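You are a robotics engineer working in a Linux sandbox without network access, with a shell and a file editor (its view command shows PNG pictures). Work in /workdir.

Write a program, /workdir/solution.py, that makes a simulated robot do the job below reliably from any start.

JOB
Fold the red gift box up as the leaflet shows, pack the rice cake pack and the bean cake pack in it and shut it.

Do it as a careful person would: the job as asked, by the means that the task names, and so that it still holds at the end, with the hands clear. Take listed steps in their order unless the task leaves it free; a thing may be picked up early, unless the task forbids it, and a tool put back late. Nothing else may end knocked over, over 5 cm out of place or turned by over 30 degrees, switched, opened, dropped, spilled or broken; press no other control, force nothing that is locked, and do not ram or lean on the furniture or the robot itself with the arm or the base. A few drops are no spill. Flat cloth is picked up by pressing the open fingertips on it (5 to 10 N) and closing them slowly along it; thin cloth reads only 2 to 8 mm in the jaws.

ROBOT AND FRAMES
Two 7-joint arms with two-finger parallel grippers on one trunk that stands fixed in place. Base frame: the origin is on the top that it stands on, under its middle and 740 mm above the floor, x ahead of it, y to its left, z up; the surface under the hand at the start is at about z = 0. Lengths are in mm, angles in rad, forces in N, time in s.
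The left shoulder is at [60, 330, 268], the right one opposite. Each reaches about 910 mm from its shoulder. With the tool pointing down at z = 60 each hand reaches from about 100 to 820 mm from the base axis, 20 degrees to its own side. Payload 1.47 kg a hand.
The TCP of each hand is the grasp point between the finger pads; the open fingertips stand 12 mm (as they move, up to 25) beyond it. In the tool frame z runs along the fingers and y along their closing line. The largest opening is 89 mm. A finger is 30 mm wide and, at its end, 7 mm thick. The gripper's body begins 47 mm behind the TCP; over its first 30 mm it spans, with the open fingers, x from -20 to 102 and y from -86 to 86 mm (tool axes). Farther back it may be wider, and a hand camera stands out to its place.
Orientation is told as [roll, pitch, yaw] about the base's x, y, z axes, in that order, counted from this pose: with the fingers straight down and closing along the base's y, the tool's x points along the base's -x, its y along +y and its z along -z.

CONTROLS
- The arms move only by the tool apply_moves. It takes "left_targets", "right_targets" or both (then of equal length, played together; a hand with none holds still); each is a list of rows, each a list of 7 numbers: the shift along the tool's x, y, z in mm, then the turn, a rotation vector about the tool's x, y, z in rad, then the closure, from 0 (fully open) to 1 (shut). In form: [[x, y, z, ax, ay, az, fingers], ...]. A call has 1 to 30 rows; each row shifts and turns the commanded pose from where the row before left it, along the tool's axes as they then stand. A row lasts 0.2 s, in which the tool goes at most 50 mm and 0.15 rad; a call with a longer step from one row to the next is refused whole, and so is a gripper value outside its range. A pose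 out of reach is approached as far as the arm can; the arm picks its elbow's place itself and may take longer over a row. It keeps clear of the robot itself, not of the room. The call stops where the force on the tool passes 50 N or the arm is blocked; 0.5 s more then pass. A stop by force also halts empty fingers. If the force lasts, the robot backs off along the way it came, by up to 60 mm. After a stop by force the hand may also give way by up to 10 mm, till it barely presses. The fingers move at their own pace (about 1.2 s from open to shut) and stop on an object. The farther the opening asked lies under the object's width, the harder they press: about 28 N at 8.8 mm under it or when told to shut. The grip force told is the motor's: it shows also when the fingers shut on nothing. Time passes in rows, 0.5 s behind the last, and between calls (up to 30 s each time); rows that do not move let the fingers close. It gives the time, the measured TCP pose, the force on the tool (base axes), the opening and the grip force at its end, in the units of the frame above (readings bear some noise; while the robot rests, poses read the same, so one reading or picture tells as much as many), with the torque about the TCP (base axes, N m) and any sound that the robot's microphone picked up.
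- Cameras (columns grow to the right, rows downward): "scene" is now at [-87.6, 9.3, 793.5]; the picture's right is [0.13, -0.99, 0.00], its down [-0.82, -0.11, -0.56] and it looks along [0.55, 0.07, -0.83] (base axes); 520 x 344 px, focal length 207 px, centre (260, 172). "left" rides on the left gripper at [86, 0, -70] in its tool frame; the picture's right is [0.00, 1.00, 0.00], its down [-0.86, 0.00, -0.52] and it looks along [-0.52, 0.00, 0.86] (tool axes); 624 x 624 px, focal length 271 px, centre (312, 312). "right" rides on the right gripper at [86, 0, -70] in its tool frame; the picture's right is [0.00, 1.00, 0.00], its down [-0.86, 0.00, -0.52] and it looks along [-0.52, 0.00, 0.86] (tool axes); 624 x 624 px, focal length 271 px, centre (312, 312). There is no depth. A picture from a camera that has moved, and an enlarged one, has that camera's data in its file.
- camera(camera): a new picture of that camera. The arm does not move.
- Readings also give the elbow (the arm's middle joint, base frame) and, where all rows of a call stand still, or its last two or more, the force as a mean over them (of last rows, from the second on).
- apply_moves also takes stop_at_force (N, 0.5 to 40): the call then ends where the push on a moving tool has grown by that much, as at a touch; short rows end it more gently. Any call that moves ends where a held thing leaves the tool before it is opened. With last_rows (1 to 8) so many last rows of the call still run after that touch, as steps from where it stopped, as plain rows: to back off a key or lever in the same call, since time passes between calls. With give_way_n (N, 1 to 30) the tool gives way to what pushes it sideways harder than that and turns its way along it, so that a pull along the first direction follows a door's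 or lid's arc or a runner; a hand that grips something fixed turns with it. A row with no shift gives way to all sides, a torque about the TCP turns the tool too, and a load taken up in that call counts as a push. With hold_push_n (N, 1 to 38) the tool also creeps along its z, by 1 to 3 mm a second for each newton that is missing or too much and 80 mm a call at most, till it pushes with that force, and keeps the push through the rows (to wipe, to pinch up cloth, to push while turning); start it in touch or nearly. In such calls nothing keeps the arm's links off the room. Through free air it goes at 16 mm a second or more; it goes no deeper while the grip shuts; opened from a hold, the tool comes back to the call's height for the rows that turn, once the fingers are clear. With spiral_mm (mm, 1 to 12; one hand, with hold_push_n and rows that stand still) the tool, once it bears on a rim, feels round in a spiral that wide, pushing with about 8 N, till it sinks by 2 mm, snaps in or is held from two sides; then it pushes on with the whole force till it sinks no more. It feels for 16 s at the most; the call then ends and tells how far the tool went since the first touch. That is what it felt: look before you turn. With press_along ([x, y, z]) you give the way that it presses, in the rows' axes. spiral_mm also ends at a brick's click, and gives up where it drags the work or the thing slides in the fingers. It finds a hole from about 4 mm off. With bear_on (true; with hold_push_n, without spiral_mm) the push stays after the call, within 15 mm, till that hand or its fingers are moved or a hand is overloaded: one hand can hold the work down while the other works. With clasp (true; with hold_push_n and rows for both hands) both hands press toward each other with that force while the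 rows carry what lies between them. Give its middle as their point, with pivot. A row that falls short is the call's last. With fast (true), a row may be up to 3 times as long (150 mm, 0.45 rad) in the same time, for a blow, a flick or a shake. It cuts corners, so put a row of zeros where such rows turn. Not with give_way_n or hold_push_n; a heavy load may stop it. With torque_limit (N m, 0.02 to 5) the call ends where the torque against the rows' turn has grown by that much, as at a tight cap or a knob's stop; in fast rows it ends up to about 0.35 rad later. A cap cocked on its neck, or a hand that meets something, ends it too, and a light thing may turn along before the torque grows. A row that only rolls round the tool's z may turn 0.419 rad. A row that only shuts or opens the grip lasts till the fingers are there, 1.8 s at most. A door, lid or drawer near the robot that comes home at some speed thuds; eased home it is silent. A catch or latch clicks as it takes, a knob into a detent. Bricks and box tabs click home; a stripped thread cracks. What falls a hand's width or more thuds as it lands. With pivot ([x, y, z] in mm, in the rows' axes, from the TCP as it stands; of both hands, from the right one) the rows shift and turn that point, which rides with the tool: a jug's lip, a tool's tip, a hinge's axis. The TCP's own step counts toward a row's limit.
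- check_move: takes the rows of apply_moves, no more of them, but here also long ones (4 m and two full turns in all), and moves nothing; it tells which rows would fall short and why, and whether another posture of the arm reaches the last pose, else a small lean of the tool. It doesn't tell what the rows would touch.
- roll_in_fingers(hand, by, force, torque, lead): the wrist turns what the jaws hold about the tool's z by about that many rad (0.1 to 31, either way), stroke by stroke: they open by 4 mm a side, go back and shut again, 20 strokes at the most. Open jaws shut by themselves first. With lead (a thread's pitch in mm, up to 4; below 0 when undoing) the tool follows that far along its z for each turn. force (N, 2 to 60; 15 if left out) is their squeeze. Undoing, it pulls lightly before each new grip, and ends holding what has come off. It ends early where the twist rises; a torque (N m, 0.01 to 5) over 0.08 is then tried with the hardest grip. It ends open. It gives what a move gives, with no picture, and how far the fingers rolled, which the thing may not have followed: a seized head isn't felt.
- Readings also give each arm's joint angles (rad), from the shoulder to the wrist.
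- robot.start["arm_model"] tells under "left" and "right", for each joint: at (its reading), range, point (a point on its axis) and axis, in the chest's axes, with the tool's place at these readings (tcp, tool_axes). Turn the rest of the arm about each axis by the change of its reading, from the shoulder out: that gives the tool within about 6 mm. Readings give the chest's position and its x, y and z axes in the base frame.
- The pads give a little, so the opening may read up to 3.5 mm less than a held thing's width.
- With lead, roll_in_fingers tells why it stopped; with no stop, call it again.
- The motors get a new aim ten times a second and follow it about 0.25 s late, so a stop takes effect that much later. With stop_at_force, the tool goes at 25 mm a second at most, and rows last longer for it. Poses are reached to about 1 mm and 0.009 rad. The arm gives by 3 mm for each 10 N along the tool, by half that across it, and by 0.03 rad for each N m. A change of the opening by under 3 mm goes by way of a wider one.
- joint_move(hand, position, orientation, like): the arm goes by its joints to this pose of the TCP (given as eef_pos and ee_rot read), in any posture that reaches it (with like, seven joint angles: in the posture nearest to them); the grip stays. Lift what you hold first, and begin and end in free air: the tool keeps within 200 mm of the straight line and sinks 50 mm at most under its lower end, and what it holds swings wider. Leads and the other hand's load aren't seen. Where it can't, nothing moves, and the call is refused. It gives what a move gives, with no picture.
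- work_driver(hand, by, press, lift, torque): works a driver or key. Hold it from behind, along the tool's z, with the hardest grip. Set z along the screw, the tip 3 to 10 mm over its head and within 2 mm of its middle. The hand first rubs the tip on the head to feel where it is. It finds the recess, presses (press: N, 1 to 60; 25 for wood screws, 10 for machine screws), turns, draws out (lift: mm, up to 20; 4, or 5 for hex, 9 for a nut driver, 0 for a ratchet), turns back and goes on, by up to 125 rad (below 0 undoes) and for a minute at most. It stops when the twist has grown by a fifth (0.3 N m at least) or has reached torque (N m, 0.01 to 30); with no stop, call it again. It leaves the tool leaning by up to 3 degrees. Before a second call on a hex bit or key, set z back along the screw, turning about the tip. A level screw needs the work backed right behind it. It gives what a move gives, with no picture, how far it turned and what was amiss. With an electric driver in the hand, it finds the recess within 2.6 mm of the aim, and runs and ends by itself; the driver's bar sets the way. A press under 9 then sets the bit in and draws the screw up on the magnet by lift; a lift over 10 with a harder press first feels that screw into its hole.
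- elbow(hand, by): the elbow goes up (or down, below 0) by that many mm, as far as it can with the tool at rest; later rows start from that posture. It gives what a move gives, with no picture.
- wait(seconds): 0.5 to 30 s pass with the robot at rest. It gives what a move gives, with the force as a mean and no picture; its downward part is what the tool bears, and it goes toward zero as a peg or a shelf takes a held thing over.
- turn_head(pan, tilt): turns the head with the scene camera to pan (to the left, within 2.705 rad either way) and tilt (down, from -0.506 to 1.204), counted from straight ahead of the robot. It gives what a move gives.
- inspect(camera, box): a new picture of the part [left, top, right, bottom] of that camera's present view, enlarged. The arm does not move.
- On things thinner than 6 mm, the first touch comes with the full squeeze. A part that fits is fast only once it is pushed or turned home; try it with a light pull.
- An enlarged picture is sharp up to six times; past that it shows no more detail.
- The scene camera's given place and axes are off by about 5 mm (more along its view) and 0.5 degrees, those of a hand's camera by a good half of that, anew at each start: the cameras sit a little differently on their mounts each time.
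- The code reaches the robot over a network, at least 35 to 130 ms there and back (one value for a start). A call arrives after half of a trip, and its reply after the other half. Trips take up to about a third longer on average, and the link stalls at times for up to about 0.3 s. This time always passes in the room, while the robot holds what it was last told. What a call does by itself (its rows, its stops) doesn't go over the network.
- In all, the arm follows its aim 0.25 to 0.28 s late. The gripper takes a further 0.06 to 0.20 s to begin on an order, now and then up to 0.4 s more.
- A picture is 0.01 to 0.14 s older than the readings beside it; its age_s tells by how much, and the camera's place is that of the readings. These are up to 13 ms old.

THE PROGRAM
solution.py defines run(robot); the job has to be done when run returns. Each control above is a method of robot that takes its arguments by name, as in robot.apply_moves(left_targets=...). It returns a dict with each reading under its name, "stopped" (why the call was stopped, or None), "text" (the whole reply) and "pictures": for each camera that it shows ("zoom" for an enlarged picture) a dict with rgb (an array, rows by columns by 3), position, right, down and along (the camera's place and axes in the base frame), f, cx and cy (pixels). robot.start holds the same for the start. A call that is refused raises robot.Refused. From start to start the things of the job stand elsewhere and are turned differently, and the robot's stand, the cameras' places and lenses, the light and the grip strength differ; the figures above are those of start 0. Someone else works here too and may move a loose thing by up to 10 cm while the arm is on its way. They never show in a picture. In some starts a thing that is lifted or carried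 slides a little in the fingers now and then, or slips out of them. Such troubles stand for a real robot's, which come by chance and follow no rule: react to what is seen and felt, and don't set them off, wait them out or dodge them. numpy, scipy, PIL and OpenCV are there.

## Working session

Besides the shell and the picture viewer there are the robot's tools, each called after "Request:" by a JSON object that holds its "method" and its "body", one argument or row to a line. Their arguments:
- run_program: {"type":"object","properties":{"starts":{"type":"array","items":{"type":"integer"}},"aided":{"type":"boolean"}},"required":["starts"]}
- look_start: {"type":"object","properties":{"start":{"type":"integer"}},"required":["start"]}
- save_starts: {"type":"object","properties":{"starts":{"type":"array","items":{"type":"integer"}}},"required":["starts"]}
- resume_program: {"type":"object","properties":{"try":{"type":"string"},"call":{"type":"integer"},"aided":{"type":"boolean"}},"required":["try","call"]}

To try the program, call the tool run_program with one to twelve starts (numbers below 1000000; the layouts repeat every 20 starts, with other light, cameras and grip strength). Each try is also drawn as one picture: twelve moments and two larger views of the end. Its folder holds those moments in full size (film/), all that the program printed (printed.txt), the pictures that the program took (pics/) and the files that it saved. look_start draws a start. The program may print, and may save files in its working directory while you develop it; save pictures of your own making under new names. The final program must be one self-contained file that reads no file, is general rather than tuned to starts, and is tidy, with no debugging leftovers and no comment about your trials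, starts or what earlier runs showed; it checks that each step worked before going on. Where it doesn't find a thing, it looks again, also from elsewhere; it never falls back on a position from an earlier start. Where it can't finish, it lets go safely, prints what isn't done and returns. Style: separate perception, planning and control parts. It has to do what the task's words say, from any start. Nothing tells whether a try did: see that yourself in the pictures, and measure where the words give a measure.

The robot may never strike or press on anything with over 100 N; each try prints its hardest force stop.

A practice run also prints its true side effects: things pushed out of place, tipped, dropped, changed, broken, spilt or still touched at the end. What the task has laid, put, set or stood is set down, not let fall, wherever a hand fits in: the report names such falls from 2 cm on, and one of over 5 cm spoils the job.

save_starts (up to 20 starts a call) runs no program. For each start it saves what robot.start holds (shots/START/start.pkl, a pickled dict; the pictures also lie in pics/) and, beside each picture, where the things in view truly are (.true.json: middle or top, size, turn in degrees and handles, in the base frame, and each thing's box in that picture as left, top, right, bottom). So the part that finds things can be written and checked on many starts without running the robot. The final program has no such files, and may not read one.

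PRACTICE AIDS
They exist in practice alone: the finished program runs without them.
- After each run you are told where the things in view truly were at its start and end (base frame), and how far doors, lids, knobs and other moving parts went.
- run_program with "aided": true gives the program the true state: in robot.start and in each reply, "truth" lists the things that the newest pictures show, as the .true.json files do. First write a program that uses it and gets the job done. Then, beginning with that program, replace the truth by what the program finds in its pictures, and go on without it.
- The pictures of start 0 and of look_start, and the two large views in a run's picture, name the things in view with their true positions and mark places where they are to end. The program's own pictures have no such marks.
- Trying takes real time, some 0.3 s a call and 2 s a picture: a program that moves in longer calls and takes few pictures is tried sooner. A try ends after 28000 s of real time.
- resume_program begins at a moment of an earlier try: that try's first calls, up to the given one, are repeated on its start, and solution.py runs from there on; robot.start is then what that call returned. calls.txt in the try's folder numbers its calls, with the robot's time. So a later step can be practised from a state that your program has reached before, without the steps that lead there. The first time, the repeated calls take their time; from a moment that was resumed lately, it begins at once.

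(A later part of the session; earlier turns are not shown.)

View /workdir/v/m.png

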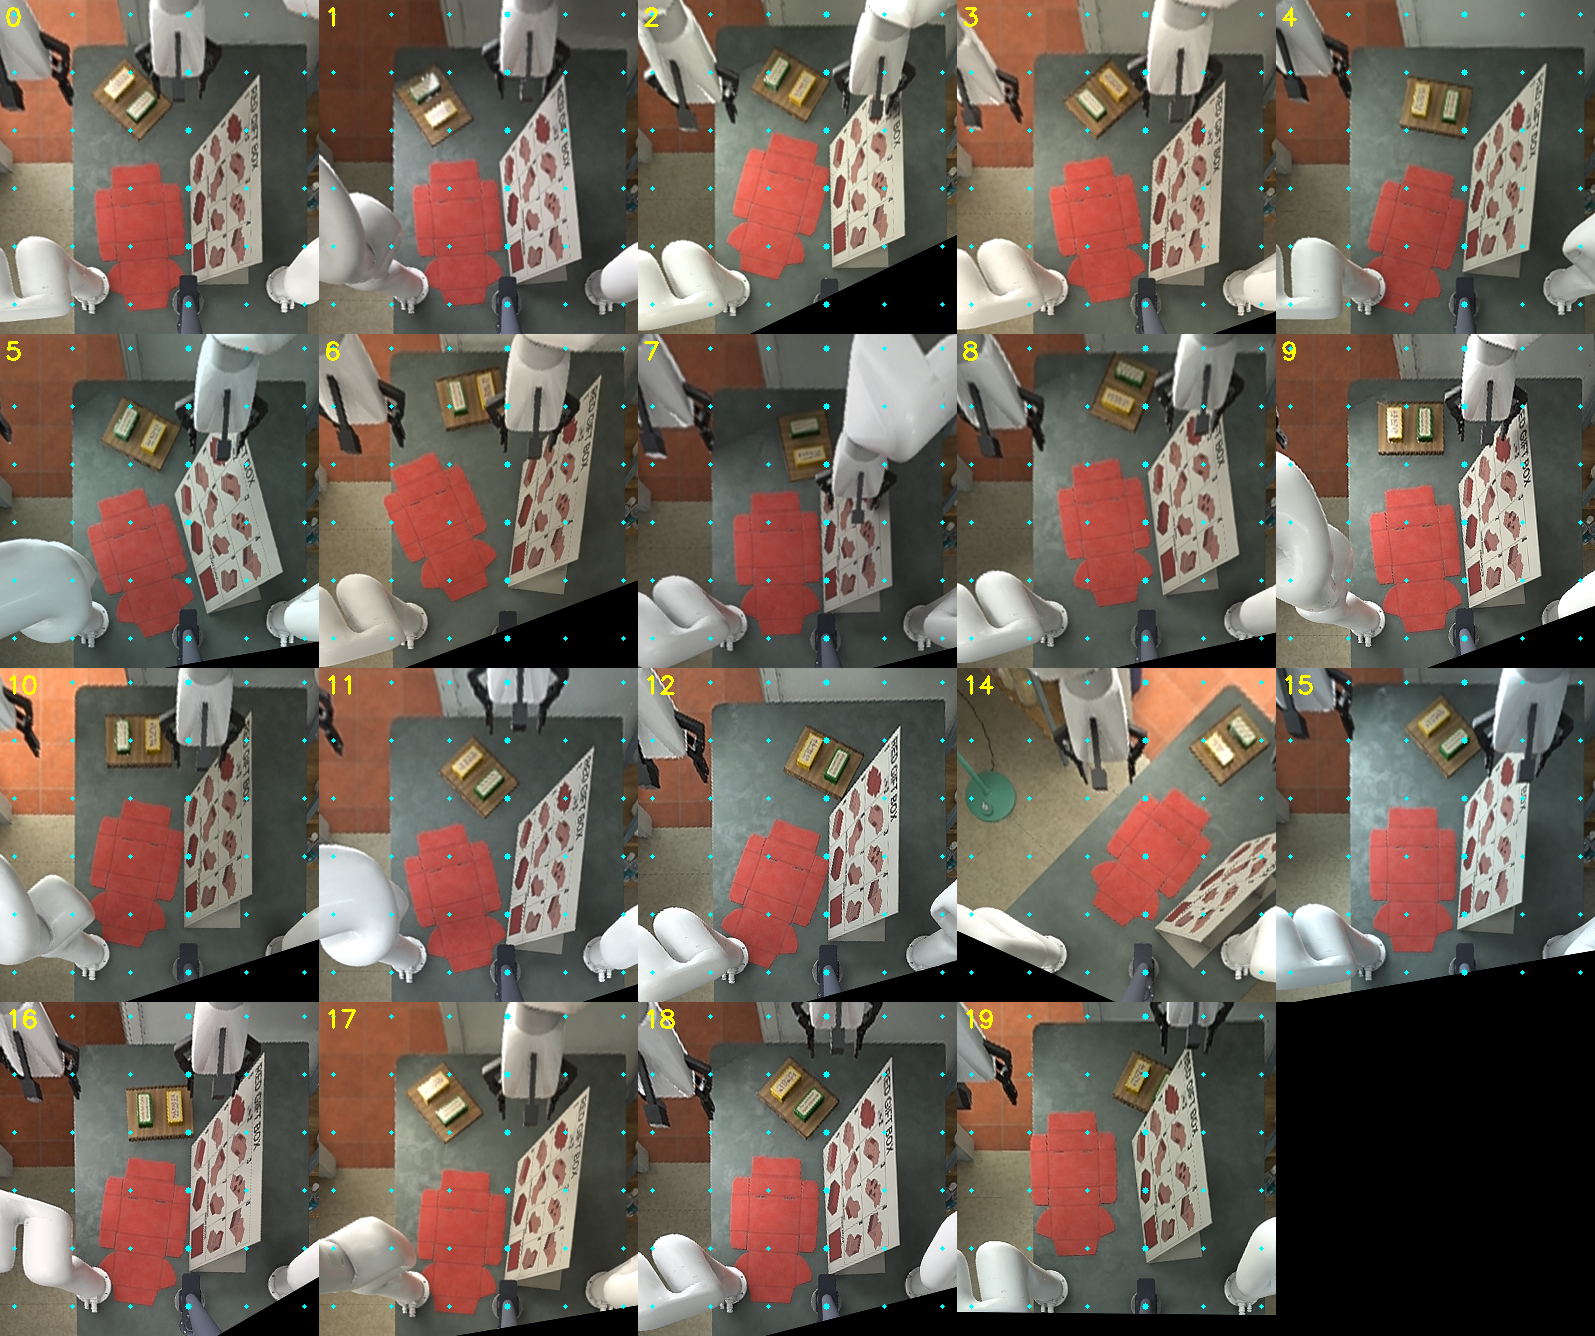

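```bash
cd /workdir
cat > src/10_geometry.py <<'E'
"""Folds the red gift box as its leaflet shows, packs the two cakes and shuts it.

Card springs back by almost half of a fold, so each panel is bent past its place until it
stands there by itself. One hand holds the box down while the other folds.

Lengths are in mm, angles in degrees, forces in N. The box's frame has its origin under the
middle of the floor, u towards the double front wall, v to the left of that, z up.
"""
import cv2
import numpy as np
from scipy import ndimage
from scipy.optimize import least_squares
from scipy.spatial.transform import Rotation

# ======================================================================================
# Geometry
# ======================================================================================

HANDS = ("left", "right")
UP = np.array([0.0, 0.0, 1.0])


class Unfinished(Exception):
    """A step of the job did not work."""


def vec(*parts):
    return np.array(parts, float)


def unit(v):
    return v / np.linalg.norm(v, axis=-1, keepdims=True)


def sin(degrees):
    return np.sin(np.radians(degrees))


def cos(degrees):
    return np.cos(np.radians(degrees))


def wrap(degrees, period=360.0):
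    return (degrees + period / 2) % period - period / 2


def heading(degrees):
    return vec(cos(degrees), sin(degrees), 0)


def bearing(v):
    return np.degrees(np.arctan2(v[1], v[0]))


def turn(axis, degrees):
    return cv2.Rodrigues(unit(np.asarray(axis, float)) * np.radians(degrees))[0]


def steps(first, last, most):
    """Even steps of at most `most` from just after `first` up to `last`."""
    return np.linspace(first, last, int(np.ceil(abs(last - first) / most)) + 1)[1:]


class Frame:
    """A place and a heading on the table."""

    def __init__(self, x, y, yaw):
        self.origin, self.yaw = vec(x, y, 0), float(yaw)
        self.axes = turn(UP, yaw)

    def world(self, points):
        return self.origin + np.asarray(points, float) @ self.axes.T

    def local(self, points):
        return (np.asarray(points, float) - self.origin) @ self.axes

    def shifted(self, u, v, yaw=0.0):
        return Frame(*self.world([u, v, 0])[:2], self.yaw + yaw)

E
cat > src/40_arm.py <<'E'

# ======================================================================================
# Planning: the arms
# ======================================================================================

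WIDE = 89.0
SHOULDERS = {"left": vec(60, 330, 267), "right": vec(60, -330, 267)}


def finger_reach(opening):
    """How far the fingertips stand beyond the TCP; they swing on links."""
    return np.sqrt(55.0 ** 2 - (opening / 2 - 9) ** 2) - 29.9


class Pose:
    """The TCP's place, the tool's axes and the opening of one hand."""

    def __init__(self, place, axes, opening):
        self.place, self.axes, self.opening = np.asarray(place, float), axes, float(opening)

    def moved(self, shift):
        return Pose(self.place + shift, self.axes, self.opening)

    def opened(self, opening):
        return Pose(self.place, self.axes, opening)

    def tip(self, towards=None):
        """The middle between the fingertips, or the pad's edge on the side `towards`."""
        side = 0 if towards is None else np.sign(self.axes[:, 1] @ towards)
        return self.place + self.axes @ vec(0, side * self.opening / 2, finger_reach(self.opening))


def hand_pose(frame, tip, camera, opening=0.0, lean=(0, 0), pad=None):
    """The pose that has the fingertips at `tip`, all given in `frame`.

    camera: the bearing of the hand's camera from the fingers. lean: how far the hand leans
    towards u and v. pad: the side of the finger whose pad's edge is meant, if not the middle.
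    """
    axes = turn(UP, camera) @ np.diag([1.0, -1.0, -1.0])
    amount = np.hypot(lean[0], lean[1])
    if amount > 0:
        axes = turn(vec(-lean[1], lean[0], 0), amount) @ axes
    pose = Pose(np.zeros(3), frame.axes @ axes, opening)
    return pose.moved(frame.world(tip) - pose.tip(None if pad is None else frame.axes @ pad))


class ArmModel:
    """Forward and inverse kinematics of one arm."""

    def __init__(self, model, chest):
        self.rest = np.array(model["at"])
        self.limits = np.array(model["range"]).T
        self.points = np.array(model["point"] + [model["tcp"]]) + chest
        self.joint_axes = unit(np.array(model["axis"]))
        self.tool_axes = np.array(model["tool_axes"]).T

    def forward(self, angles):
        """The places of the seven joints and the TCP, and the tool's axes."""
        rotation, places = np.eye(3), [self.points[0]]
        for i, change in enumerate(angles - self.rest):
            rotation = rotation @ cv2.Rodrigues(self.joint_axes[i] * change)[0]
            places.append(places[-1] + rotation @ (self.points[i + 1] - self.points[i]))
        return np.array(places), rotation @ self.tool_axes

    def posture(self, pose, swing, near):
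        """Joint angles for `pose`, with the elbow swung `swing` to the left of upright."""
        line = unit(pose.place - 247 * pose.axes[:, 2] - self.points[0])
        left = unit(np.cross(UP, line))
        wanted = cos(swing) * np.cross(line, left) + sin(swing) * left

        def misses(angles):
            places, axes = self.forward(angles)
            elbow = places[3] - places[0]
            return np.concatenate([places[7] - pose.place, 200 * (axes - pose.axes).ravel(),
                                   30 * (unit(elbow - (elbow @ line) * line) - wanted), 0.5 * (angles - near)[:6]])

        low, high = self.limits[0] + 0.05, self.limits[1] - 0.05
        seeds = [np.clip(np.append(near[:6], roll), low + 0.01, high - 0.01) for roll in (-1.5, 1.5)]
        return min((least_squares(misses, seed, bounds=(low, high), max_nfev=60) for seed in seeds),
                   key=lambda fit: fit.cost).x

E
cat > src/60_control.py <<'E'

# ======================================================================================
# Control
# ======================================================================================

class Arms:
    """Drives both hands through absolute poses and keeps the newest readings."""

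    def __init__(self, robot):
        self.robot, self.reading = robot, robot.start
        chest = np.array(robot.start["chest position"])
        self.models = {hand: ArmModel(robot.start["arm_model"][hand], chest) for hand in HANDS}
        self.aim = {hand: self.pose(hand) for hand in HANDS}
        self.clicked = False

    def pose(self, hand):
        axes = Rotation.from_euler("xyz", self.reading[hand + "_ee_rot"]).as_matrix() @ np.diag([-1.0, 1.0, -1.0])
        return Pose(self.reading[hand + "_eef_pos"], axes, np.clip(self.reading[hand + "_opening"], 0, WIDE))

    def force(self, hand):
        return np.array(self.reading[hand + "_contact_force"])

    def joints(self, hand):
        return np.array(self.reading[hand + "_joint angles"])

    def note(self, reading):
        self.reading = reading
        self.clicked |= "click" in reading["text"]

    def wait(self, seconds):
        self.note(self.robot.wait(seconds=seconds))

    def move(self, hand, *poses, stride=40.0, twist=0.14):
        """Goes through the poses on straight lines, by at most stride and twist a row."""
        rows, aim = [], self.aim[hand]
        for pose in poses:
            shift = pose.place - aim.place
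            swing = Rotation.from_matrix(aim.axes.T @ pose.axes).as_rotvec()
            count = max(1, int(np.ceil(max(np.linalg.norm(shift) / stride, np.linalg.norm(swing) / twist))))
            for i in range(count):
                axes = aim.axes @ Rotation.from_rotvec(swing * i / count).as_matrix()
                rows.append([*(axes.T @ shift / count), *(swing / count), 1 - pose.opening / WIDE])
            aim = pose
        for first in range(0, len(rows), 30):
            self.note(self.robot.apply_moves(**{hand + "_targets": np.array(rows[first:first + 30]).tolist()}))
            if self.reading["stopped"] or "out of reach" in self.reading["text"]:
                self.aim = {each: self.pose(each).opened(self.aim[each].opening) for each in HANDS}
                raise Unfinished(f"the {hand} hand did not get through: {self.reading['stopped'] or 'out of reach'}")
        self.aim[hand] = aim

    def grip(self, hand, opening):
        self.move(hand, self.aim[hand].opened(opening))

    def swing_to(self, hand, pose, swing):
        """Goes to a pose in free air by the joints, which also sets the elbow's place."""
        angles = self.models[hand].posture(pose, swing, self.joints(hand))
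        rotation = Rotation.from_matrix(pose.axes @ np.diag([-1.0, 1.0, -1.0])).as_euler("xyz")
        self.note(self.robot.joint_move(hand=hand, position=pose.place.tolist(),
                                        orientation=rotation.tolist(), like=angles.tolist()))
        self.aim[hand] = pose.opened(self.aim[hand].opening)

E
cat > /tmp/a.py <<'E'
for f in ['10_geometry','40_arm']: exec(open(f'src/{f}.py').read())
import pickle,os,time
np.set_printoptions(suppress=True,linewidth=200,precision=2)
for s in sorted(int(x) for x in os.listdir('shots')):
    d=pickle.load(open(f'shots/{s}/start.pkl','rb')); print(s,np.array(d['left_joint angles']),np.array(d['left_elbow']).round(),np.array(d['right_joint angles']),np.array(d['right_elbow']).round())
d=pickle.load(open('shots/0/start.pkl','rb'))
M={h:ArmModel(d['arm_model'][h],np.array(d['chest position'])) for h in HANDS}
B=Frame(0,0,0)
for h,tip,cam,sw in [('left',(300,280,150),0,40),('left',(300,280,0),0,40),('left',(260,280,0),0,40),('left',(260,280,0),0,70),('left',(400,180,0),90,40),('left',(400,180,0),-90,70),('right',(350,120,150),0,0),('right',(350,120,0),0,0),('right',(200,60,0),0,0)]:
    t=time.time(); P=hand_pose(B,tip,cam); q=M[h].posture(P,sw,np.array(d[h+'_joint angles'])); pl,R=M[h].forward(q)
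    print(h,tip,q,pl[3].round(),pl[5].round(),(pl[7]-P.place).round(1),round(time.time()-t,2))
E
python3 /tmp/a.py
```

```text
0 [ 1.4  -0.94 -0.73  2.18 -0.58  1.72 -2.33] [ 60. 545. 472.] [ 0.56  0.2   0.17  1.71 -0.04  1.24 -2.4 ] [ 147. -267.  548.]
1 [-1.1  -0.4   0.53  2.24  0.21  1.25  2.47] [ 52. 256. 554.] [ 0.43  0.08  0.21  1.83 -0.02  1.24 -2.49] [ 124. -288.  558.]
2 [ 1.16 -0.73 -0.68  2.27 -0.44  1.49 -2.49] [ 24. 496. 511.] [ 0.46 -0.03  0.1   2.01  0.    1.16 -2.59] [  96. -308.  562.]
3 [ 1.09 -0.7  -0.94  2.29 -0.56  1.35 -2.72] [ 21. 497. 511.] [ 0.65 -0.14  0.06  1.96  0.01  1.33 -2.43] [  63. -323.  566.]
4 [ 1.54 -0.93 -1.01  2.15 -0.75  1.6  -2.39] [ 98. 550. 463.] [-0.73 -0.27  0.26  2.15  0.07  1.26  2.63] [  47. -298.  566.]
5 [-0.96 -0.65  0.5   2.22  0.3   1.52  2.57] [ -3. 199. 529.] [ 0.62 -0.18  0.07  2.05  0.01  1.27 -2.46] [  56. -327.  564.]
6 [ 1.11 -0.73 -0.63  2.23 -0.41  1.54 -2.52] [ 14. 490. 516.] [ 0.66 -0.13  0.06  1.97  0.01  1.3  -2.42] [  69. -320.  565.]
7 [ 0.83 -0.68 -0.47  2.23 -0.29  1.54 -2.67] [-20. 459. 524.] [ 0.73 -0.34  0.07  2.35  0.03  1.13 -2.35] [  21. -359.  563.]
8 [ 1.05 -0.72 -0.61  2.26 -0.39  1.51 -2.55] [  7. 484. 517.] [ 0.46 -0.07  0.07  1.97  0.01  1.24 -2.61] [  86. -312.  563.]
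9 [-1.31 -0.39  0.83  2.22  0.31  1.21  2.51] [ 77. 244. 551.] [ 0.4   0.07  0.23  1.92 -0.02  1.15 -2.5 ] [ 122. -292.  556.]
10 [-0.74 -0.39  0.5   2.14  0.19  1.36  2.83] [ 27. 264. 555.] [ 0.43  0.11  0.24  1.8  -0.03  1.23 -2.46] [ 131. -281.  553.]
11 [-1.04 -0.56  0.67  2.11  0.33  1.49  2.66] [ 28. 213. 540.] [ 0.43  0.11  0.26  1.61 -0.03  1.42 -2.46] [ 131. -281.  555.]
12 [ 0.89 -0.73 -0.51  2.24 -0.33  1.57 -2.64] [-21. 471. 517.] [-0.88 -0.28  0.29  2.08  0.08  1.33  2.52] [  52. -295.  565.]
14 [ 0.65 -0.19  0.03  2.01  0.01  1.32 -2.46] [ 56. 332. 565.] [ 1.29 -0.9  -0.85  2.17 -0.63  1.66 -2.53] [  39. -543.  479.]
15 [ 1.19 -0.46 -0.87  2.03 -0.35  1.43 -2.72] [ 60. 435. 546.] [ 0.81 -0.28 -0.15  2.04 -0.04  1.38 -2.47] [  43. -357.  566.]
16 [-1.52  1.01  2.02  2.15 -0.87  1.59 -2.38] [117. 564. 443.] [ 0.47  0.06  0.15  1.9  -0.01  1.19 -2.52] [ 119. -290.  557.]
17 [-0.53 -0.29  0.12  2.13  0.04  1.29  2.72] [ 35. 308. 562.] [ 0.66 -0.13  0.07  1.96  0.01  1.31 -2.42] [  68. -320.  564.]
18 [ 1.01 -0.8  -0.6   2.31 -0.41  1.53 -2.56] [-13. 497. 503.] [ 0.22  0.33  0.46  1.51 -0.15  1.34 -2.45] [ 193. -276.  530.]
19 [ 1.42 -0.95 -0.91  2.15 -0.7   1.67 -2.45] [ 68. 552. 463.] [ 0.26  0.36  0.2   1.5  -0.07  1.29 -2.68] [ 203. -281.  524.]
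left (300, 280, 150) [ 1.01 -1.03 -0.72  2.8  -0.63  1.3   0.78] [-33. 544. 452.] [246. 333. 421.] [ 0. -0.  0.] 0.13
left (300, 280, 0) [ 1.28 -0.73 -1.39  2.94 -1.19  0.78  0.99] [ 56. 524. 493.] [259. 344. 271.] [ 0. -0.  0.] 0.03
left (260, 280, 0) [ 1.08 -0.8  -1.26  3.08 -1.2   0.83  0.99] [  9. 530. 483.] [218. 343. 271.] [ 0. -0.  0.] 0.03
left (260, 280, 0) [ 1.2  -1.27 -1.47  3.05 -1.44  1.28  1.1 ] [  8. 608. 360.] [226. 348. 271.] [ 0. -0.  0.] 0.03
left (400, 180, 0) [-1.03  0.68  1.35  2.52 -1.06  0.78  2.74] [203. 469. 489.] [370. 250. 271.] [ 0. -0. -0.] 0.07
left (400, 180, 0) [ 2.03 -1.21 -1.64  2.48 -1.4   1.24 -0.24] [228. 554. 368.] [381. 254. 271.] [-0.  0.  0.] 0.06
right (350, 120, 150) [ 1.    0.27  0.    1.86 -0.    1.01  1.  ] [ 129. -223.  537.] [309.  56. 421.] [-0.  0.  0.] 0.03
right (350, 120, 0) [ 1.    0.52  0.    1.98 -0.    0.65  1.  ] [ 163. -170.  497.] [309.  56. 271.] [0. 0. 0.] 0.03
right (200, 60, 0) [ 1.22  0.22  0.    2.46 -0.    0.47  1.23] [  99. -222.  542.] [174. -12. 271.] [-0.  0.  0.] 0.03
```

```bash
cd /workdir; cat > src/20_box.py <<'E'

# ======================================================================================
# The box
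# ======================================================================================

CARD = 3.0
HALF_LENGTH, HALF_WIDTH, WALL = 64.0, 86.3, 61.0
EAR_HINGE = 60.5
U, V = vec(1, 0, 0), vec(0, 1, 0)


class Panel:
    """A stiff piece of the blank, as it lies flat. `out` points from its crease to its free edge."""

    def __init__(self, parent, hinge, out, outline):
        self.parent, self.hinge, self.out = parent, vec(*hinge, CARD / 2), vec(*out, 0)
        self.outline = np.array(outline, float)
        self.length = float(np.max((self.outline - self.hinge[:2]) @ self.out[:2]))

    def mirrored(self):
        return Panel(self.parent.replace("left", "right"), self.hinge[:2] * (1, -1),
                     self.out[:2] * (1, -1), self.outline[::-1] * (1, -1))

    def outside(self, angle, distance):
        """The point of the outer face at `distance` from the crease, when folded by `angle`."""
        along, normal = cos(angle) * self.out + sin(angle) * UP, sin(angle) * self.out - cos(angle) * UP
        return self.hinge + distance * along + CARD / 2 * normal


def both_halves(half):
    return half + [(u, -v) for u, v in reversed(half)]


PANELS = {
    "floor": Panel("", (0, 0), (1, 0), both_halves([(64, 86.3), (-64, 86.3)])),
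    "front wall": Panel("floor", (64, 0), (1, 0), both_halves([(125.4, 87.5), (64, 87.5)])),
    "wall top": Panel("front wall", (125.4, 0), (1, 0), both_halves([(132.4, 83.3), (125.4, 83.3)])),
    "inner wall": Panel("wall top", (132.4, 0), (1, 0), both_halves(
        [(189.8, 29), (192.8, 32), (192.8, 62.3), (189.8, 65.3), (189.8, 80.2), (132.4, 83.3)])),
    "back wall": Panel("floor", (-64, 0), (-1, 0), both_halves([(-64, 86.2), (-125, 86.2)])),
    "lid": Panel("back wall", (-125, 0), (-1, 0), both_halves([(-125, 82), (-243.5, 82)])),
    "flap": Panel("lid", (-243.5, 0), (-1, 0), both_halves([(-243.5, 77), (-296, 65)])),
    "left side": Panel("floor", (0, 86.3), (0, 1), [(60.5, 86.3), (60.5, 146.8), (-60.5, 146.8), (-60.5, 86.3)]),
    "left front ear": Panel("left side", (60.5, 117), (1, 0),
                            [(60.5, 89.4), (120, 89.4), (120, 134.8), (100, 144.8), (60.5, 144.8)]),
    "left back ear": Panel("left side", (-60.5, 117), (-1, 0),
                           [(-60.5, 144.8), (-100.5, 144.8), (-120.5, 134.8), (-120.5, 89.4), (-60.5, 89.4)]),
    "left wing": Panel("lid", (-203, 82), (0, 1), [(-132, 82), (-134.5, 93), (-144, 105), (-153.5, 113.5),
                                                   (-170, 124), (-190, 134.3), (-216.5, 134.3), (-237, 82)]),
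}
PANELS.update({name.replace("left", "right"): panel.mirrored() for name, panel in PANELS.items() if "left" in name})
SIGN = {"left": 1, "right": -1}
OTHER = {"left": "right", "right": "left"}

E
cat > src/70_job.py <<'E'

# ======================================================================================
# The job
# ======================================================================================

CLEAR = 130.0
SWING = {"left": 35.0, "right": 0.0}


class Job:
    def __init__(self, arms, eyes):
        self.arms, self.eyes = arms, eyes
        self.box = None

    # ---- moves that several steps share

    def rise(self, hand, height=CLEAR):
        aim = self.arms.aim[hand]
        if aim.tip()[2] < height - 1:
            self.arms.move(hand, aim.moved((height - aim.tip()[2]) * UP))

    def hover(self, hand, pose, height=CLEAR, swing=None):
        self.rise(hand, height)
        above = pose.moved(max(0.0, height - pose.tip()[2]) * UP)
        self.arms.swing_to(hand, above, SWING[hand] if swing is None else swing)
        if abs(self.arms.aim[hand].opening - pose.opening) > 1:
            self.arms.grip(hand, pose.opening)

    def hold_down(self, hand, u, v, camera, lean=(0, 0), opening=0.0, depth=10.0, swing=None):
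        def at(z):
            return hand_pose(self.box, (u, v, z), camera, opening, lean)
        self.hover(hand, at(CARD), swing=swing)
        self.arms.move(hand, at(CARD + 10))
        self.arms.move(hand, at(CARD - depth), stride=4)

    def prise_up(self, hand, panel, camera, angle=50.0, length=None, lean=5.0):
        arms, out = self.arms, self.box.axes @ panel.out
        length = length or panel.length
        edge = panel.hinge * (1, 1, 0) + length * panel.out

        def at(gap, z):
            return hand_pose(self.box, edge + gap * panel.out + z * UP, camera, WIDE, lean * panel.out, panel.out)
        arms.move(hand, at(7, 10))
        arms.move(hand, at(7, -0.7), at(1, -0.7), stride=4)
        for gap in np.arange(-2, -11, -2.0):
            arms.move(hand, at(gap, -0.7))
            if arms.force(hand) @ out > 7:
                break
        start = arms.aim[hand]
        arms.move(hand, *[start.moved(length * ((cos(a) - 1) * out + sin(a) * UP)) for a in [2, *steps(0, angle, 5)]])

    def fold_up(self, hand, name, camera, most, seconds):
        arms, panel = self.arms, PANELS[name]

        def at(tip, opening=WIDE, lean=5.0):
            return hand_pose(self.box, tip, camera, opening, lean * panel.out, panel.out)

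        def pushing(angle):
            share = np.clip((angle - 60) / 60, 0, 1)
            tip = panel.outside(angle, panel.length) - 12 * UP if angle < 90 else panel.outside(angle, panel.length - 12)
            return at(tip, WIDE - 60 * share, 5 + 15 * share)
        self.hover(hand, pushing(15))
        self.prise_up(hand, panel, camera)
        away = self.box.axes @ panel.out
        arms.move(hand, arms.aim[hand].moved(30 * away), pushing(18).moved(6 * away), stride=12)
        arms.move(hand, *[pushing(a) for a in steps(10, most, 10)])
        arms.wait(seconds)
        arms.move(hand, *[pushing(a) for a in steps(most, 120, 15)], pushing(120).moved(60 * away + 10 * UP), stride=15)

    def fold_ear(self, hand, end, gap, seconds):
        """end: 1 for the front ear, -1 for the back ear."""
        side = SIGN[hand]

        def at(beyond, inside, z=36.0):
            tip = (end * (EAR_HINGE + beyond + 15), side * (HALF_WIDTH - inside), z)
            return hand_pose(self.box, tip, 0, gap + 1.5, pad=-side * V)
        self.rise(hand, 80)
        self.arms.move(hand, at(22, -38, 80), at(22, -38))
        self.arms.move(hand, at(22, 5), at(14, gap), at(-46, gap), stride=10)
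        self.arms.wait(seconds)
        self.arms.move(hand, at(18, gap), stride=12)
        self.rise(hand, 80)

    def hold_floor(self, hand):
        side = SIGN[hand]
        self.hold_down(hand, 0, side * 52, side * 75, lean=(0, side * 10), swing=15)

    def stand_by(self, hand):
        side = SIGN[hand]
        self.hover(hand, hand_pose(self.box, (40, side * 150, 0), 0, self.arms.aim[hand].opening), 200)

    # ---- the steps

    def clear_hands(self):
        for hand in HANDS:
            self.rise(hand, 330)
        self.hover("right", hand_pose(self.box, (100, -300, 0), 0), 350)

    def slide(self, *frames):
        arms = self.arms
        self.hold_down("left", 0, 0, 0, opening=WIDE, depth=4)
        arms.move("left", *[hand_pose(frame, (0, 0, CARD - 4), 0, WIDE) for frame in frames], stride=8, twist=0.04)
        self.rise("left")

    def fold_sides(self):
        self.stand_by("left")
        self.hover("right", hand_pose(self.box, (0, -70, 0), -75), 330)
        self.hold_floor("right")
        self.box = self.eyes.find_box()
        self.fold_up("left", "left side", 0, 140, 4)
        self.stand_by("left")
        self.stand_by("right")
        self.hold_floor("left")
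        self.box = self.eyes.find_box()
        self.fold_up("right", "right side", 0, 140, 4)

    def fold_ears(self):
        self.box = self.eyes.find_box()
        for end in (1, -1):
            self.fold_ear("right", end, 22, 2)
        self.stand_by("right")
        self.stand_by("left")
        self.hold_floor("right")
        self.box = self.eyes.find_box()
        for end in (1, -1):
            self.fold_ear("left", end, 16, 2)
        self.stand_by("left")
        self.rise("right")

E
cat > src/dev.py <<'E'

# ---------------- dev harness
import pickle
np.set_printoptions(suppress=True,linewidth=200,precision=1)
NM={'left side':'sR','right side':'sL','left front ear':'feR','right front ear':'feL','left back ear':'beR','right back ear':'beL','front wall':'fw','wall top':'wt','inner wall':'iw','back wall':'bw','lid':'lid','left lid wing':'wR','right lid wing':'wL','lid flap':'fl'}
class Spy:
    def __init__(s,robot):
        s.r=robot; s.n=0; s.T={}; s.last={}; s.Refused=robot.Refused; s.log=open('log.txt','w'); s.pics=[]
        s.start=robot.start; s.take(robot.start)
        if 'arm_model' not in s.start or 'left_eef_pos' not in s.start:
            s.start=dict(s.wait(seconds=.5)); s.start['arm_model']=ARM_MODEL
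    def take(s,r):
        for t in r.get('truth') or []: s.T[t['name']]=t
    def state(s):
        d={NM[n[13:]]:int(round(t['now'])) for n,t in s.T.items() if n[13:] in NM}
        b=s.T.get('red gift box')
        if b: d['box']='%d,%d,%d,y%d,t%d'%(*b['centre'],b['yaw']-90,b['tilt'])
        return d
    def say(s,*a): print(*a,file=s.log,flush=True)
    def __getattr__(s,name):
        def f(**kw):
            import sys
            r=getattr(s.r,name)(**kw); s.n+=1; s.take(r)
            fr=sys._getframe(1); st=[]
            while fr and fr.f_code.co_name!='run':
                st.append(fr.f_code.co_name); fr=fr.f_back
            st=[x for x in st if x not in('move','wait','grip','swing_to','<listcomp>')]
            h=kw.get('hand') or ('left' if 'left_targets' in kw else 'right' if 'right_targets' in kw else s.__dict__.get('h','left')); s.h=h
            d=s.state(); ch=' '.join(f'{k}={v}' for k,v in d.items() if s.last.get(k,0)!=v); s.last=d
            if 'time' in r:
                ex=[l[:230] for l in r['text'].split('\n') if not l.startswith(('time','left_','right_','chest','head','left joints','right joints'))]
                s.say(s.n,'%.0f'%r['time'],st[0] if st else '',h[0].upper(),'%d,%d,%d'%tuple(np.round(r[h+'_eef_pos'])),'w%.0f'%r[h+'_opening'],'F%d,%d,%d'%tuple(np.round(r[h+'_contact_force'])),ch,*ex)
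            else:
                s.say(s.n,name,kw.get('camera'),ch)
                for p in r['pictures'].values():
                    q=dict(p); q['rgb']=cv2.imencode('.jpg',p['rgb'],[1,97,cv2.IMWRITE_JPEG_SAMPLING_FACTOR,cv2.IMWRITE_JPEG_SAMPLING_FACTOR_444])[1]
                    with open('pics.pkl','ab') as o: pickle.dump(dict(n=s.n,cam=kw.get('camera'),pic=q,truth=dict(s.T),stack=st,reading=s.__dict__.get('rd')),o)
            if 'time' in r: s.rd={k:v for k,v in r.items() if k not in('pictures','truth','text')}
            return r
        return f
class TruthEyes:
    def __init__(s,spy): s.spy=spy
    def find_box(s,*a,**k):
        b=s.spy.T['red gift box']; return Frame(b['centre'][0],b['centre'][1],wrap(b['yaw']-90))
def snap(spy,size=130):
    c=spy.camera(camera='scene')['pictures']['scene'] if 'sc' not in spy.__dict__ else spy.sc
    spy.sc=c; d=np.array(spy.T['red gift box']['centre'])+[0,0,30]-c['position']; z=d@c['along']
    x,y=c['cx']+c['f']*(d@c['right'])/z,c['cy']+c['f']*(d@c['down'])/z
    spy.inspect(camera='scene',box=[int(x-size/2),int(y-size/3),int(x+size/2),int(y+size/3)])
def run(robot):
    spy=Spy(robot); arms=Arms(spy); eyes=MAKE_EYES; job=Job(arms,eyes); job.box=TruthEyes(spy).find_box() if spy.T else None
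    for h in HANDS:
        if arms.aim[h].opening>87: arms.aim[h].opening=WIDE
    try:
        body(spy,arms,eyes,job)
    except (Unfinished,robot.Refused) as e:
        print('FAILED',e); spy.say('FAILED',e)
    print(spy.n,spy.state())
E
cat > build.py <<'E'
#!/usr/bin/env python3
import sys,glob,pickle,textwrap
s=''.join(open(f).read() for f in sorted(glob.glob('/workdir/src/[0-8]*.py')))
if len(sys.argv)>1:
    d=open('/workdir/src/dev.py').read().replace('MAKE_EYES','TruthEyes(spy)' if sys.argv[1]=='dev' else 'Eyes(spy)')
    s+=d+'ARM_MODEL='+repr(pickle.load(open('/workdir/shots/0/start.pkl','rb'))['arm_model'])+'\n'
    s+='def body(spy,arms,eyes,job):\n'+textwrap.indent(textwrap.dedent(sys.argv[2]).strip('\n'),'    ')+'\n'
else: s+=open('/workdir/src/90_run.py').read()
compile(s,'solution.py','exec')
open('/workdir/solution.py','w').write(s)
E
chmod +x build.py
cat > lg <<'E'
#!/bin/bash
# lg [grep-pattern]: log of the newest run
d=$(ls -d /workdir/runs/* | tail -1); echo $d; grep -E "${1:-.}" $d/log.txt
E
chmod +x lg
./build.py dev "
job.clear_hands()
job.slide(Frame(335,185,12),Frame(352,230,16)); snap(spy)
job.box=eyes.find_box()
if job.box.origin[1]<215: return
job.fold_sides(); job.fold_ears(); snap(spy)
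"
```

```text
(no output)
```

Request:
{"method": "run_program", "body": {
  "starts": [0],
  "aided": true
}}

```text
start 0: the program ran to its end; ended at 21 s after 9 calls; force stops 0; side effects: none; picture: runs/013_start0/film.png
truly, at the start (base frame, mm): red gift box middle [276.0, 161.0, 2.0], turned 95.0 degrees; rice cake pack middle [721.0, 221.0, 17.0], turned 136.0 degrees; red gift box inside top [275.0, 161.0, 3.0], turned 95.0 degrees; bean cake pack middle [652.0, 149.0, 17.0], turned 136.0 degrees; red gift box left front ear middle [376.0, 52.0, 2.0], turned to -0.0 degrees (shut 90.0, open 0.0); leaflet middle [275.0, -108.0, 133.0], turned -179.0 degrees; red gift box inner wall middle [438.0, 174.0, 2.0], turned to -0.0 degrees (shut 90.0, open 0.0); red gift box wall top middle [405.0, 171.0, 2.0], turned to -0.0 degrees (shut 90.0, open 0.0); red gift box front wall middle [371.0, 169.0, 2.0], turned to -0.0 degrees (shut 90.0, open 0.0); red gift box left side middle [286.0, 44.0, 2.0], turned to -0.0 degrees (shut 90.0, open 0.0); red gift box right front ear middle [357.0, 285.0, 2.0], turned to -0.0 degrees (shut 90.0, open 0.0); red gift box right side middle [267.0, 278.0, 2.0], turned to -0.0 degrees (shut 90.0, open 0.0); red gift box left back ear middle [196.0, 37.0, 2.0], turned to 0.0 degrees (shut 90.0, open 0.0); bamboo board middle [687.0, 185.0, 6.0], turned 136.0 degrees; red gift box right back ear middle [177.0, 270.0, 2.0], turned to 0.0 degrees (shut 90.0, open 0.0); red gift box back wall middle [182.0, 153.0, 2.0], turned to -0.0 degrees (shut 90.0, open 0.0)
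truly, at the end (base frame, mm): red gift box middle [343.0, 202.0, 2.0], turned 103.0 degrees; rice cake pack middle [721.0, 221.0, 17.0], turned 136.0 degrees; red gift box inside top [341.0, 202.0, 3.0], turned 103.0 degrees; bean cake pack middle [652.0, 149.0, 17.0], turned 136.0 degrees; red gift box front wall middle [435.0, 223.0, 2.0], turned to 0.0 degrees (shut 90.0, open 0.0); red gift box right side middle [317.0, 316.0, 2.0], turned to 0.2 degrees (shut 90.0, open 0.0); red gift box back wall middle [250.0, 181.0, 2.0], turned to 0.0 degrees (shut 90.0, open 0.0); red gift box wall top middle [469.0, 230.0, 2.0], turned to 0.0 degrees (shut 90.0, open 0.0); red gift box right front ear middle [405.0, 336.0, 2.0], turned to 0.0 degrees (shut 90.0, open 0.0); red gift box right back ear middle [229.0, 297.0, 2.0], turned to 0.3 degrees (shut 90.0, open 0.0); red gift box left side middle [368.0, 88.0, 2.0], turned to 0.1 degrees (shut 90.0, open 0.0); red gift box inner wall middle [501.0, 237.0, 2.0], turned to 0.0 degrees (shut 90.0, open 0.0); red gift box left front ear middle [456.0, 107.0, 2.0], turned to 0.1 degrees (shut 90.0, open 0.0); red gift box left back ear middle [280.0, 68.0, 2.0], turned to 0.2 degrees (shut 90.0, open 0.0); red gift box lid middle [163.0, 162.0, 2.0], turned to -0.0 degrees (shut 90.0, open 0.0); red gift box right lid wing middle [137.0, 263.0, 2.0], turned to 0.0 degrees (shut 90.0, open 0.0)
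truly, parts that move: red gift box left front ear turns from 90 (shut) to 0 (open) degrees: -0 at the start, -0 to 0.1 on the way, 0.1 at the end; red gift box inner wall turns from 90 (shut) to 0 (open) degrees: -0 at the start, -0 to -0 on the way, 0 at the end; red gift box wall top turns from 90 (shut) to 0 (open) degrees: -0 at the start, -0 to -0 on the way, 0 at the end; red gift box front wall turns from 90 (shut) to 0 (open) degrees: -0 at the start, -0 to -0 on the way, 0 at the end; red gift box left side turns from 90 (shut) to 0 (open) degrees: -0 at the start, -0 to 0.1 on the way, 0.1 at the end; red gift box right front ear turns from 90 (shut) to 0 (open) degrees: -0 at the start, -0 to -0 on the way, 0 at the end; red gift box right side turns from 90 (shut) to 0 (open) degrees: -0 at the start, -0 to 0.2 on the way, 0.2 at the end; red gift box left back ear turns from 90 (shut) to 0 (open) degrees: 0 at the start, 0 to 0.2 on the way, 0.2 at the end
FAILED the left hand did not get through: stopped in row 1 (left hand): the held thing left the tool; the commanded pose is now the measured one
9 {'feR': 0, 'iw': 0, 'wt': 0, 'fw': 0, 'sR': 0, 'feL': 0, 'sL': 0, 'beR': 0, 'beL': 0, 'bw': 0, 'wL': 0, 'lid': 0, 'wR': 0, 'box': '343,202,2,y13,t0'}
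```

```bash
cd /workdir; ./lg
```

```text
/workdir/runs/013_start0
1 1 rise R 461,18,340 w89 F0,-1,0 box=276,161,2,y5,t0
2 2 rise R 461,20,360 w89 F0,0,1 
3 6 hover R 402,-129,374 w89 F0,0,-1 
4 8 hover R 402,-129,374 w0 F-1,-1,0 
5 13 hover L 275,161,142 w89 F0,0,0 
6 14 hold_down L 275,160,26 w89 F1,-1,0 
7 16 hold_down L 277,160,15 w90 F-6,1,17 box=277,161,2,y5,t0
8 19 slide L 353,230,12 w91 F0,-1,7 box=343,202,2,y13,t0
9 20 rise L 351,230,24 w88 F0,0,0  stopped in row 1 (left hand): the held thing left the tool; the commanded pose is now the measured one
FAILED the left hand did not get through: stopped in row 1 (left hand): the held thing left the tool; the commanded pose is now the measured one
```

View /workdir/runs/013_start0/film.png

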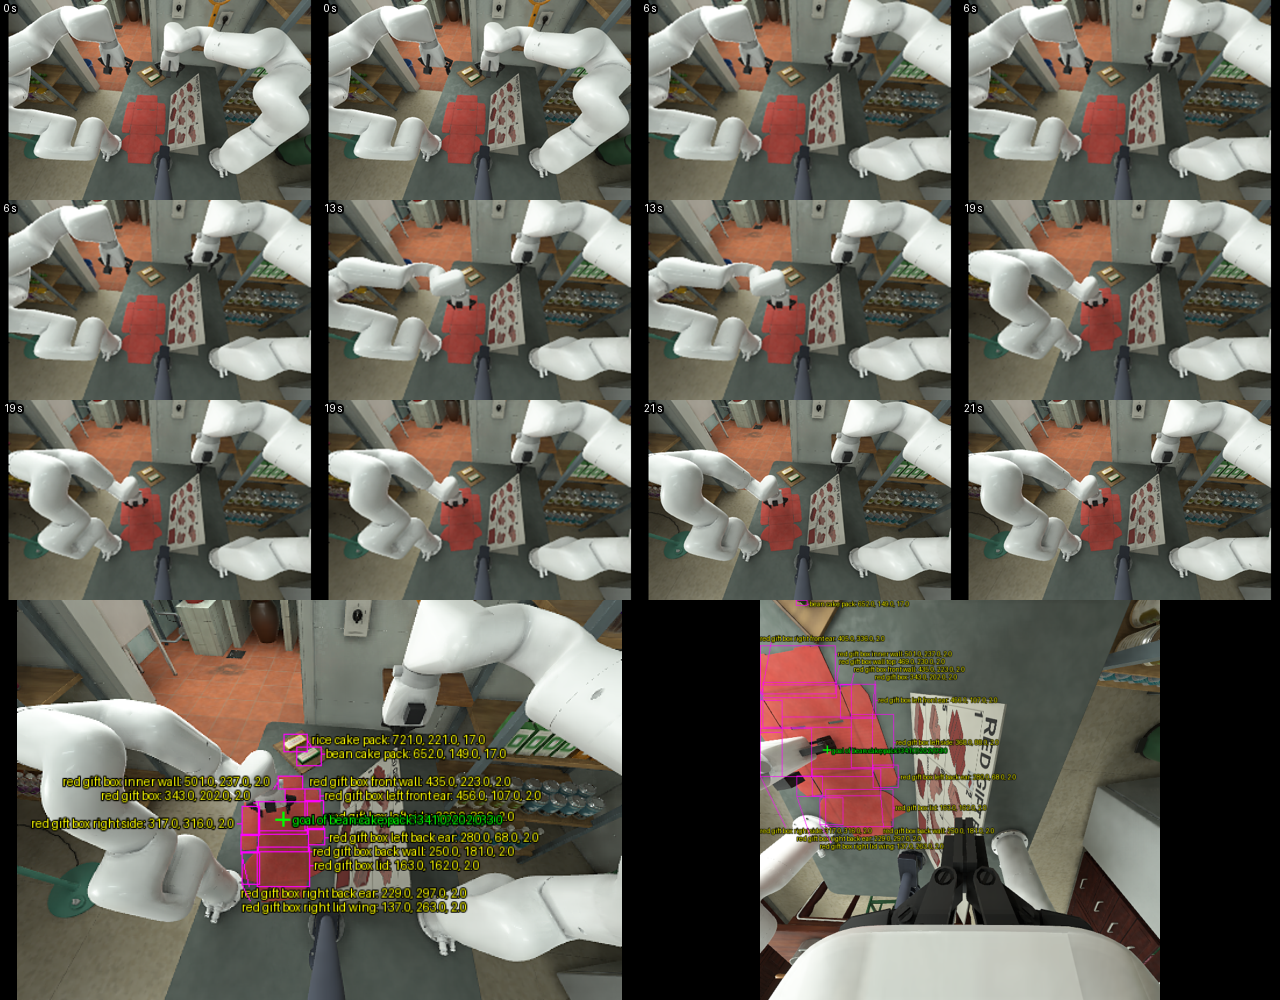

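```bash
cd /workdir; ./build.py dev "
job.clear_hands()
for w,depth in ((70,2),(70,6),(0,3)):
    job.box=B=eyes.find_box()
    job.hold_down('left',0,0,0,opening=w,depth=depth)
    for f in [(-30,0,0),(-30,-30,0),(-30,-30,15),(0,0,0)]:
        try: arms.move('left',hand_pose(B.shifted(*f),(0,0,CARD-depth),0,w),stride=8,twist=.04)
        except Unfinished: pass
    try: job.rise('left')
    except Unfinished: job.rise('left')
"
```

```text
(no output)
```

Request:
{"method": "run_program", "body": {
  "starts": [19],
  "aided": true
}}

```text
start 19: the program ran to its end; ended at 52 s after 32 calls; force stops 0; side effects: none; picture: runs/014_start19/film.png
truly, at the start (base frame, mm): red gift box middle [472.0, 248.0, 2.0], turned 92.0 degrees; rice cake pack middle [766.0, 24.0, 17.0], turned 154.0 degrees; red gift box inside top [470.0, 248.0, 3.0], turned 92.0 degrees; bean cake pack middle [722.0, -65.0, 17.0], turned 154.0 degrees; leaflet middle [367.0, -73.0, 133.0], turned -173.0 degrees; bamboo board middle [744.0, -21.0, 6.0], turned 154.0 degrees; red gift box right back ear middle [378.0, 362.0, 2.0], turned to 0.0 degrees (shut 90.0, open 0.0); red gift box right side middle [468.0, 365.0, 2.0], turned to -0.0 degrees (shut 90.0, open 0.0); red gift box back wall middle [377.0, 245.0, 2.0], turned to -0.0 degrees (shut 90.0, open 0.0); red gift box right lid wing middle [282.0, 346.0, 2.0], turned to 0.0 degrees (shut 90.0, open 0.0); red gift box right front ear middle [559.0, 367.0, 2.0], turned to -0.0 degrees (shut 90.0, open 0.0); red gift box left front ear middle [565.0, 133.0, 2.0], turned to -0.0 degrees (shut 90.0, open 0.0); red gift box lid middle [288.0, 242.0, 2.0], turned to -0.0 degrees (shut 90.0, open 0.0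); red gift box front wall middle [567.0, 250.0, 2.0], turned to -0.0 degrees (shut 90.0, open 0.0); red gift box left side middle [475.0, 130.0, 2.0], turned to -0.0 degrees (shut 90.0, open 0.0); red gift box wall top middle [600.0, 251.0, 2.0], turned to 0.0 degrees (shut 90.0, open 0.0)
truly, at the end (base frame, mm): red gift box middle [473.0, 241.0, 2.0], turned 84.0 degrees; rice cake pack middle [766.0, 24.0, 17.0], turned 154.0 degrees; red gift box inside top [471.0, 241.0, 3.0], turned 84.0 degrees; bean cake pack middle [722.0, -65.0, 17.0], turned 154.0 degrees; red gift box back wall middle [378.0, 251.0, 2.0], turned to 0.0 degrees (shut 90.0, open 0.0); red gift box front wall middle [567.0, 231.0, 2.0], turned to 0.0 degrees (shut 90.0, open 0.0); red gift box right side middle [485.0, 357.0, 2.0], turned to 0.2 degrees (shut 90.0, open 0.0); red gift box left side middle [460.0, 124.0, 2.0], turned to 0.3 degrees (shut 90.0, open 0.0); red gift box wall top middle [601.0, 227.0, 2.0], turned to 0.0 degrees (shut 90.0, open 0.0); red gift box right back ear middle [395.0, 366.0, 2.0], turned to 0.2 degrees (shut 90.0, open 0.0); red gift box left back ear middle [371.0, 134.0, 2.0], turned to 0.3 degrees (shut 90.0, open 0.0); red gift box right front ear middle [575.0, 347.0, 2.0], turned to 0.0 degrees (shut 90.0, open 0.0); red gift box left front ear middle [550.0, 115.0, 2.0], turned to 0.0 degrees (shut 90.0, open 0.0); red gift box inner wall middle [634.0, 223.0, 2.0], turned to 0.0 degrees (shut 90.0, open 0.0); red gift box lid middle [289.0, 260.0, 2.0], turned to -0.0 degrees (shut 90.0, open 0.0); red gift box right lid wing middle [297.0, 364.0, 2.0], turned to 0.1 degrees (shut 90.0, open 0.0)
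truly, parts that move: red gift box right back ear turns from 90 (shut) to 0 (open) degrees: 0 at the start, 0 to 0.2 on the way, 0.2 at the end; red gift box right side turns from 90 (shut) to 0 (open) degrees: -0 at the start, -0 to 0.2 on the way, 0.2 at the end; red gift box back wall turns from 90 (shut) to 0 (open) degrees: -0 at the start, -0 to -0 on the way, 0 at the end; red gift box right lid wing turns from 90 (shut) to 0 (open) degrees: 0 at the start, 0 to 0.1 on the way, 0.1 at the end; red gift box right front ear turns from 90 (shut) to 0 (open) degrees: -0 at the start, -0 to -0 on the way, 0 at the end; red gift box left front ear turns from 90 (shut) to 0 (open) degrees: -0 at the start, -0 to -0 on the way, 0 at the end; red gift box lid turns from 90 (shut) to 0 (open) degrees: -0 at the start, -0 to -0 on the way, -0 at the end; red gift box front wall turns from 90 (shut) to 0 (open) degrees: -0 at the start, -0 to -0 on the way, 0 at the end
32 {'beL': 0, 'sL': 0, 'bw': 0, 'wL': 0, 'feL': 0, 'feR': 0, 'lid': 0, 'fw': 0, 'sR': 0, 'wt': 0, 'beR': 0, 'iw': 0, 'wR': 0, 'box': '473,241,2,y-6,t0'}
```

```bash
cd /workdir; ./lg
```

```text
/workdir/runs/014_start19
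1 1 rise L 414,328,343 w89 F0,0,0 box=472,248,2,y2,t0
2 2 rise R 587,-96,342 w89 F0,0,0 
3 3 rise R 588,-96,362 w89 F1,0,-1 
4 7 hover R 582,-48,374 w89 F0,0,0 
5 9 hover R 582,-48,374 w0 F1,-1,0 
6 14 hover L 472,248,148 w89 F0,0,0 
7 15 hover L 472,248,149 w70 F0,0,0 
8 16 hold_down L 472,248,33 w70 F1,0,0 
9 18 hold_down L 472,248,22 w71 F-2,1,3 
10 19 body L 442,247,22 w71 F2,0,6 box=454,247,2,y1,t0
11 20 body L 442,217,21 w71 F0,3,5 box=455,232,2,y1,t0
12 22 body L 443,216,21 w71 F1,0,6 
13 24 body L 472,248,21 w71 F-2,-1,6 box=475,247,2,y-2,t0
14 26 rise L 472,249,148 w70 F0,0,0 
15 27 hover L 475,247,149 w70 F0,0,0 
16 28 hold_down L 474,248,30 w70 F1,-1,0 
17 29 hold_down L 475,247,20 w72 F-5,0,16 
18 31 body L 450,248,20 w71 F3,0,9 box=454,247,2,y-2,t0
19 32 body L 448,221,20 w72 F-2,6,17 box=453,229,1,y-2,t0
20 34 body L 448,218,20 w72 F2,2,10 box=450,227,2,y-1,t0
21 36 body L 475,245,20 w72 F-2,-2,9 box=469,244,2,y-4,t0
22 37 rise L 477,246,48 w70 F0,-1,2  stopped in row 3 (left hand): the held thing left the tool; the commanded pose is now the measured one
23 38 rise L 474,248,147 w70 F0,-1,0 
24 39 hover L 469,243,154 w70 F0,0,0 
25 41 hover L 469,244,155 w0 F0,0,-1 
26 42 hold_down L 469,245,37 w0 F0,0,0 
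27 44 hold_down L 469,245,27 w0 F-1,1,8 
28 45 body L 442,246,27 w0 F2,0,6 box=452,245,2,y-5,t0
29 46 body L 438,218,27 w0 F0,4,9 box=451,225,2,y-5,t0
30 48 body L 438,215,27 w0 F1,3,8 
31 50 body L 468,242,27 w0 F-5,0,11 box=473,240,2,y-6,t0
32 52 rise L 468,245,155 w0 F0,1,1 box=473,241,2,y-6,t0
```

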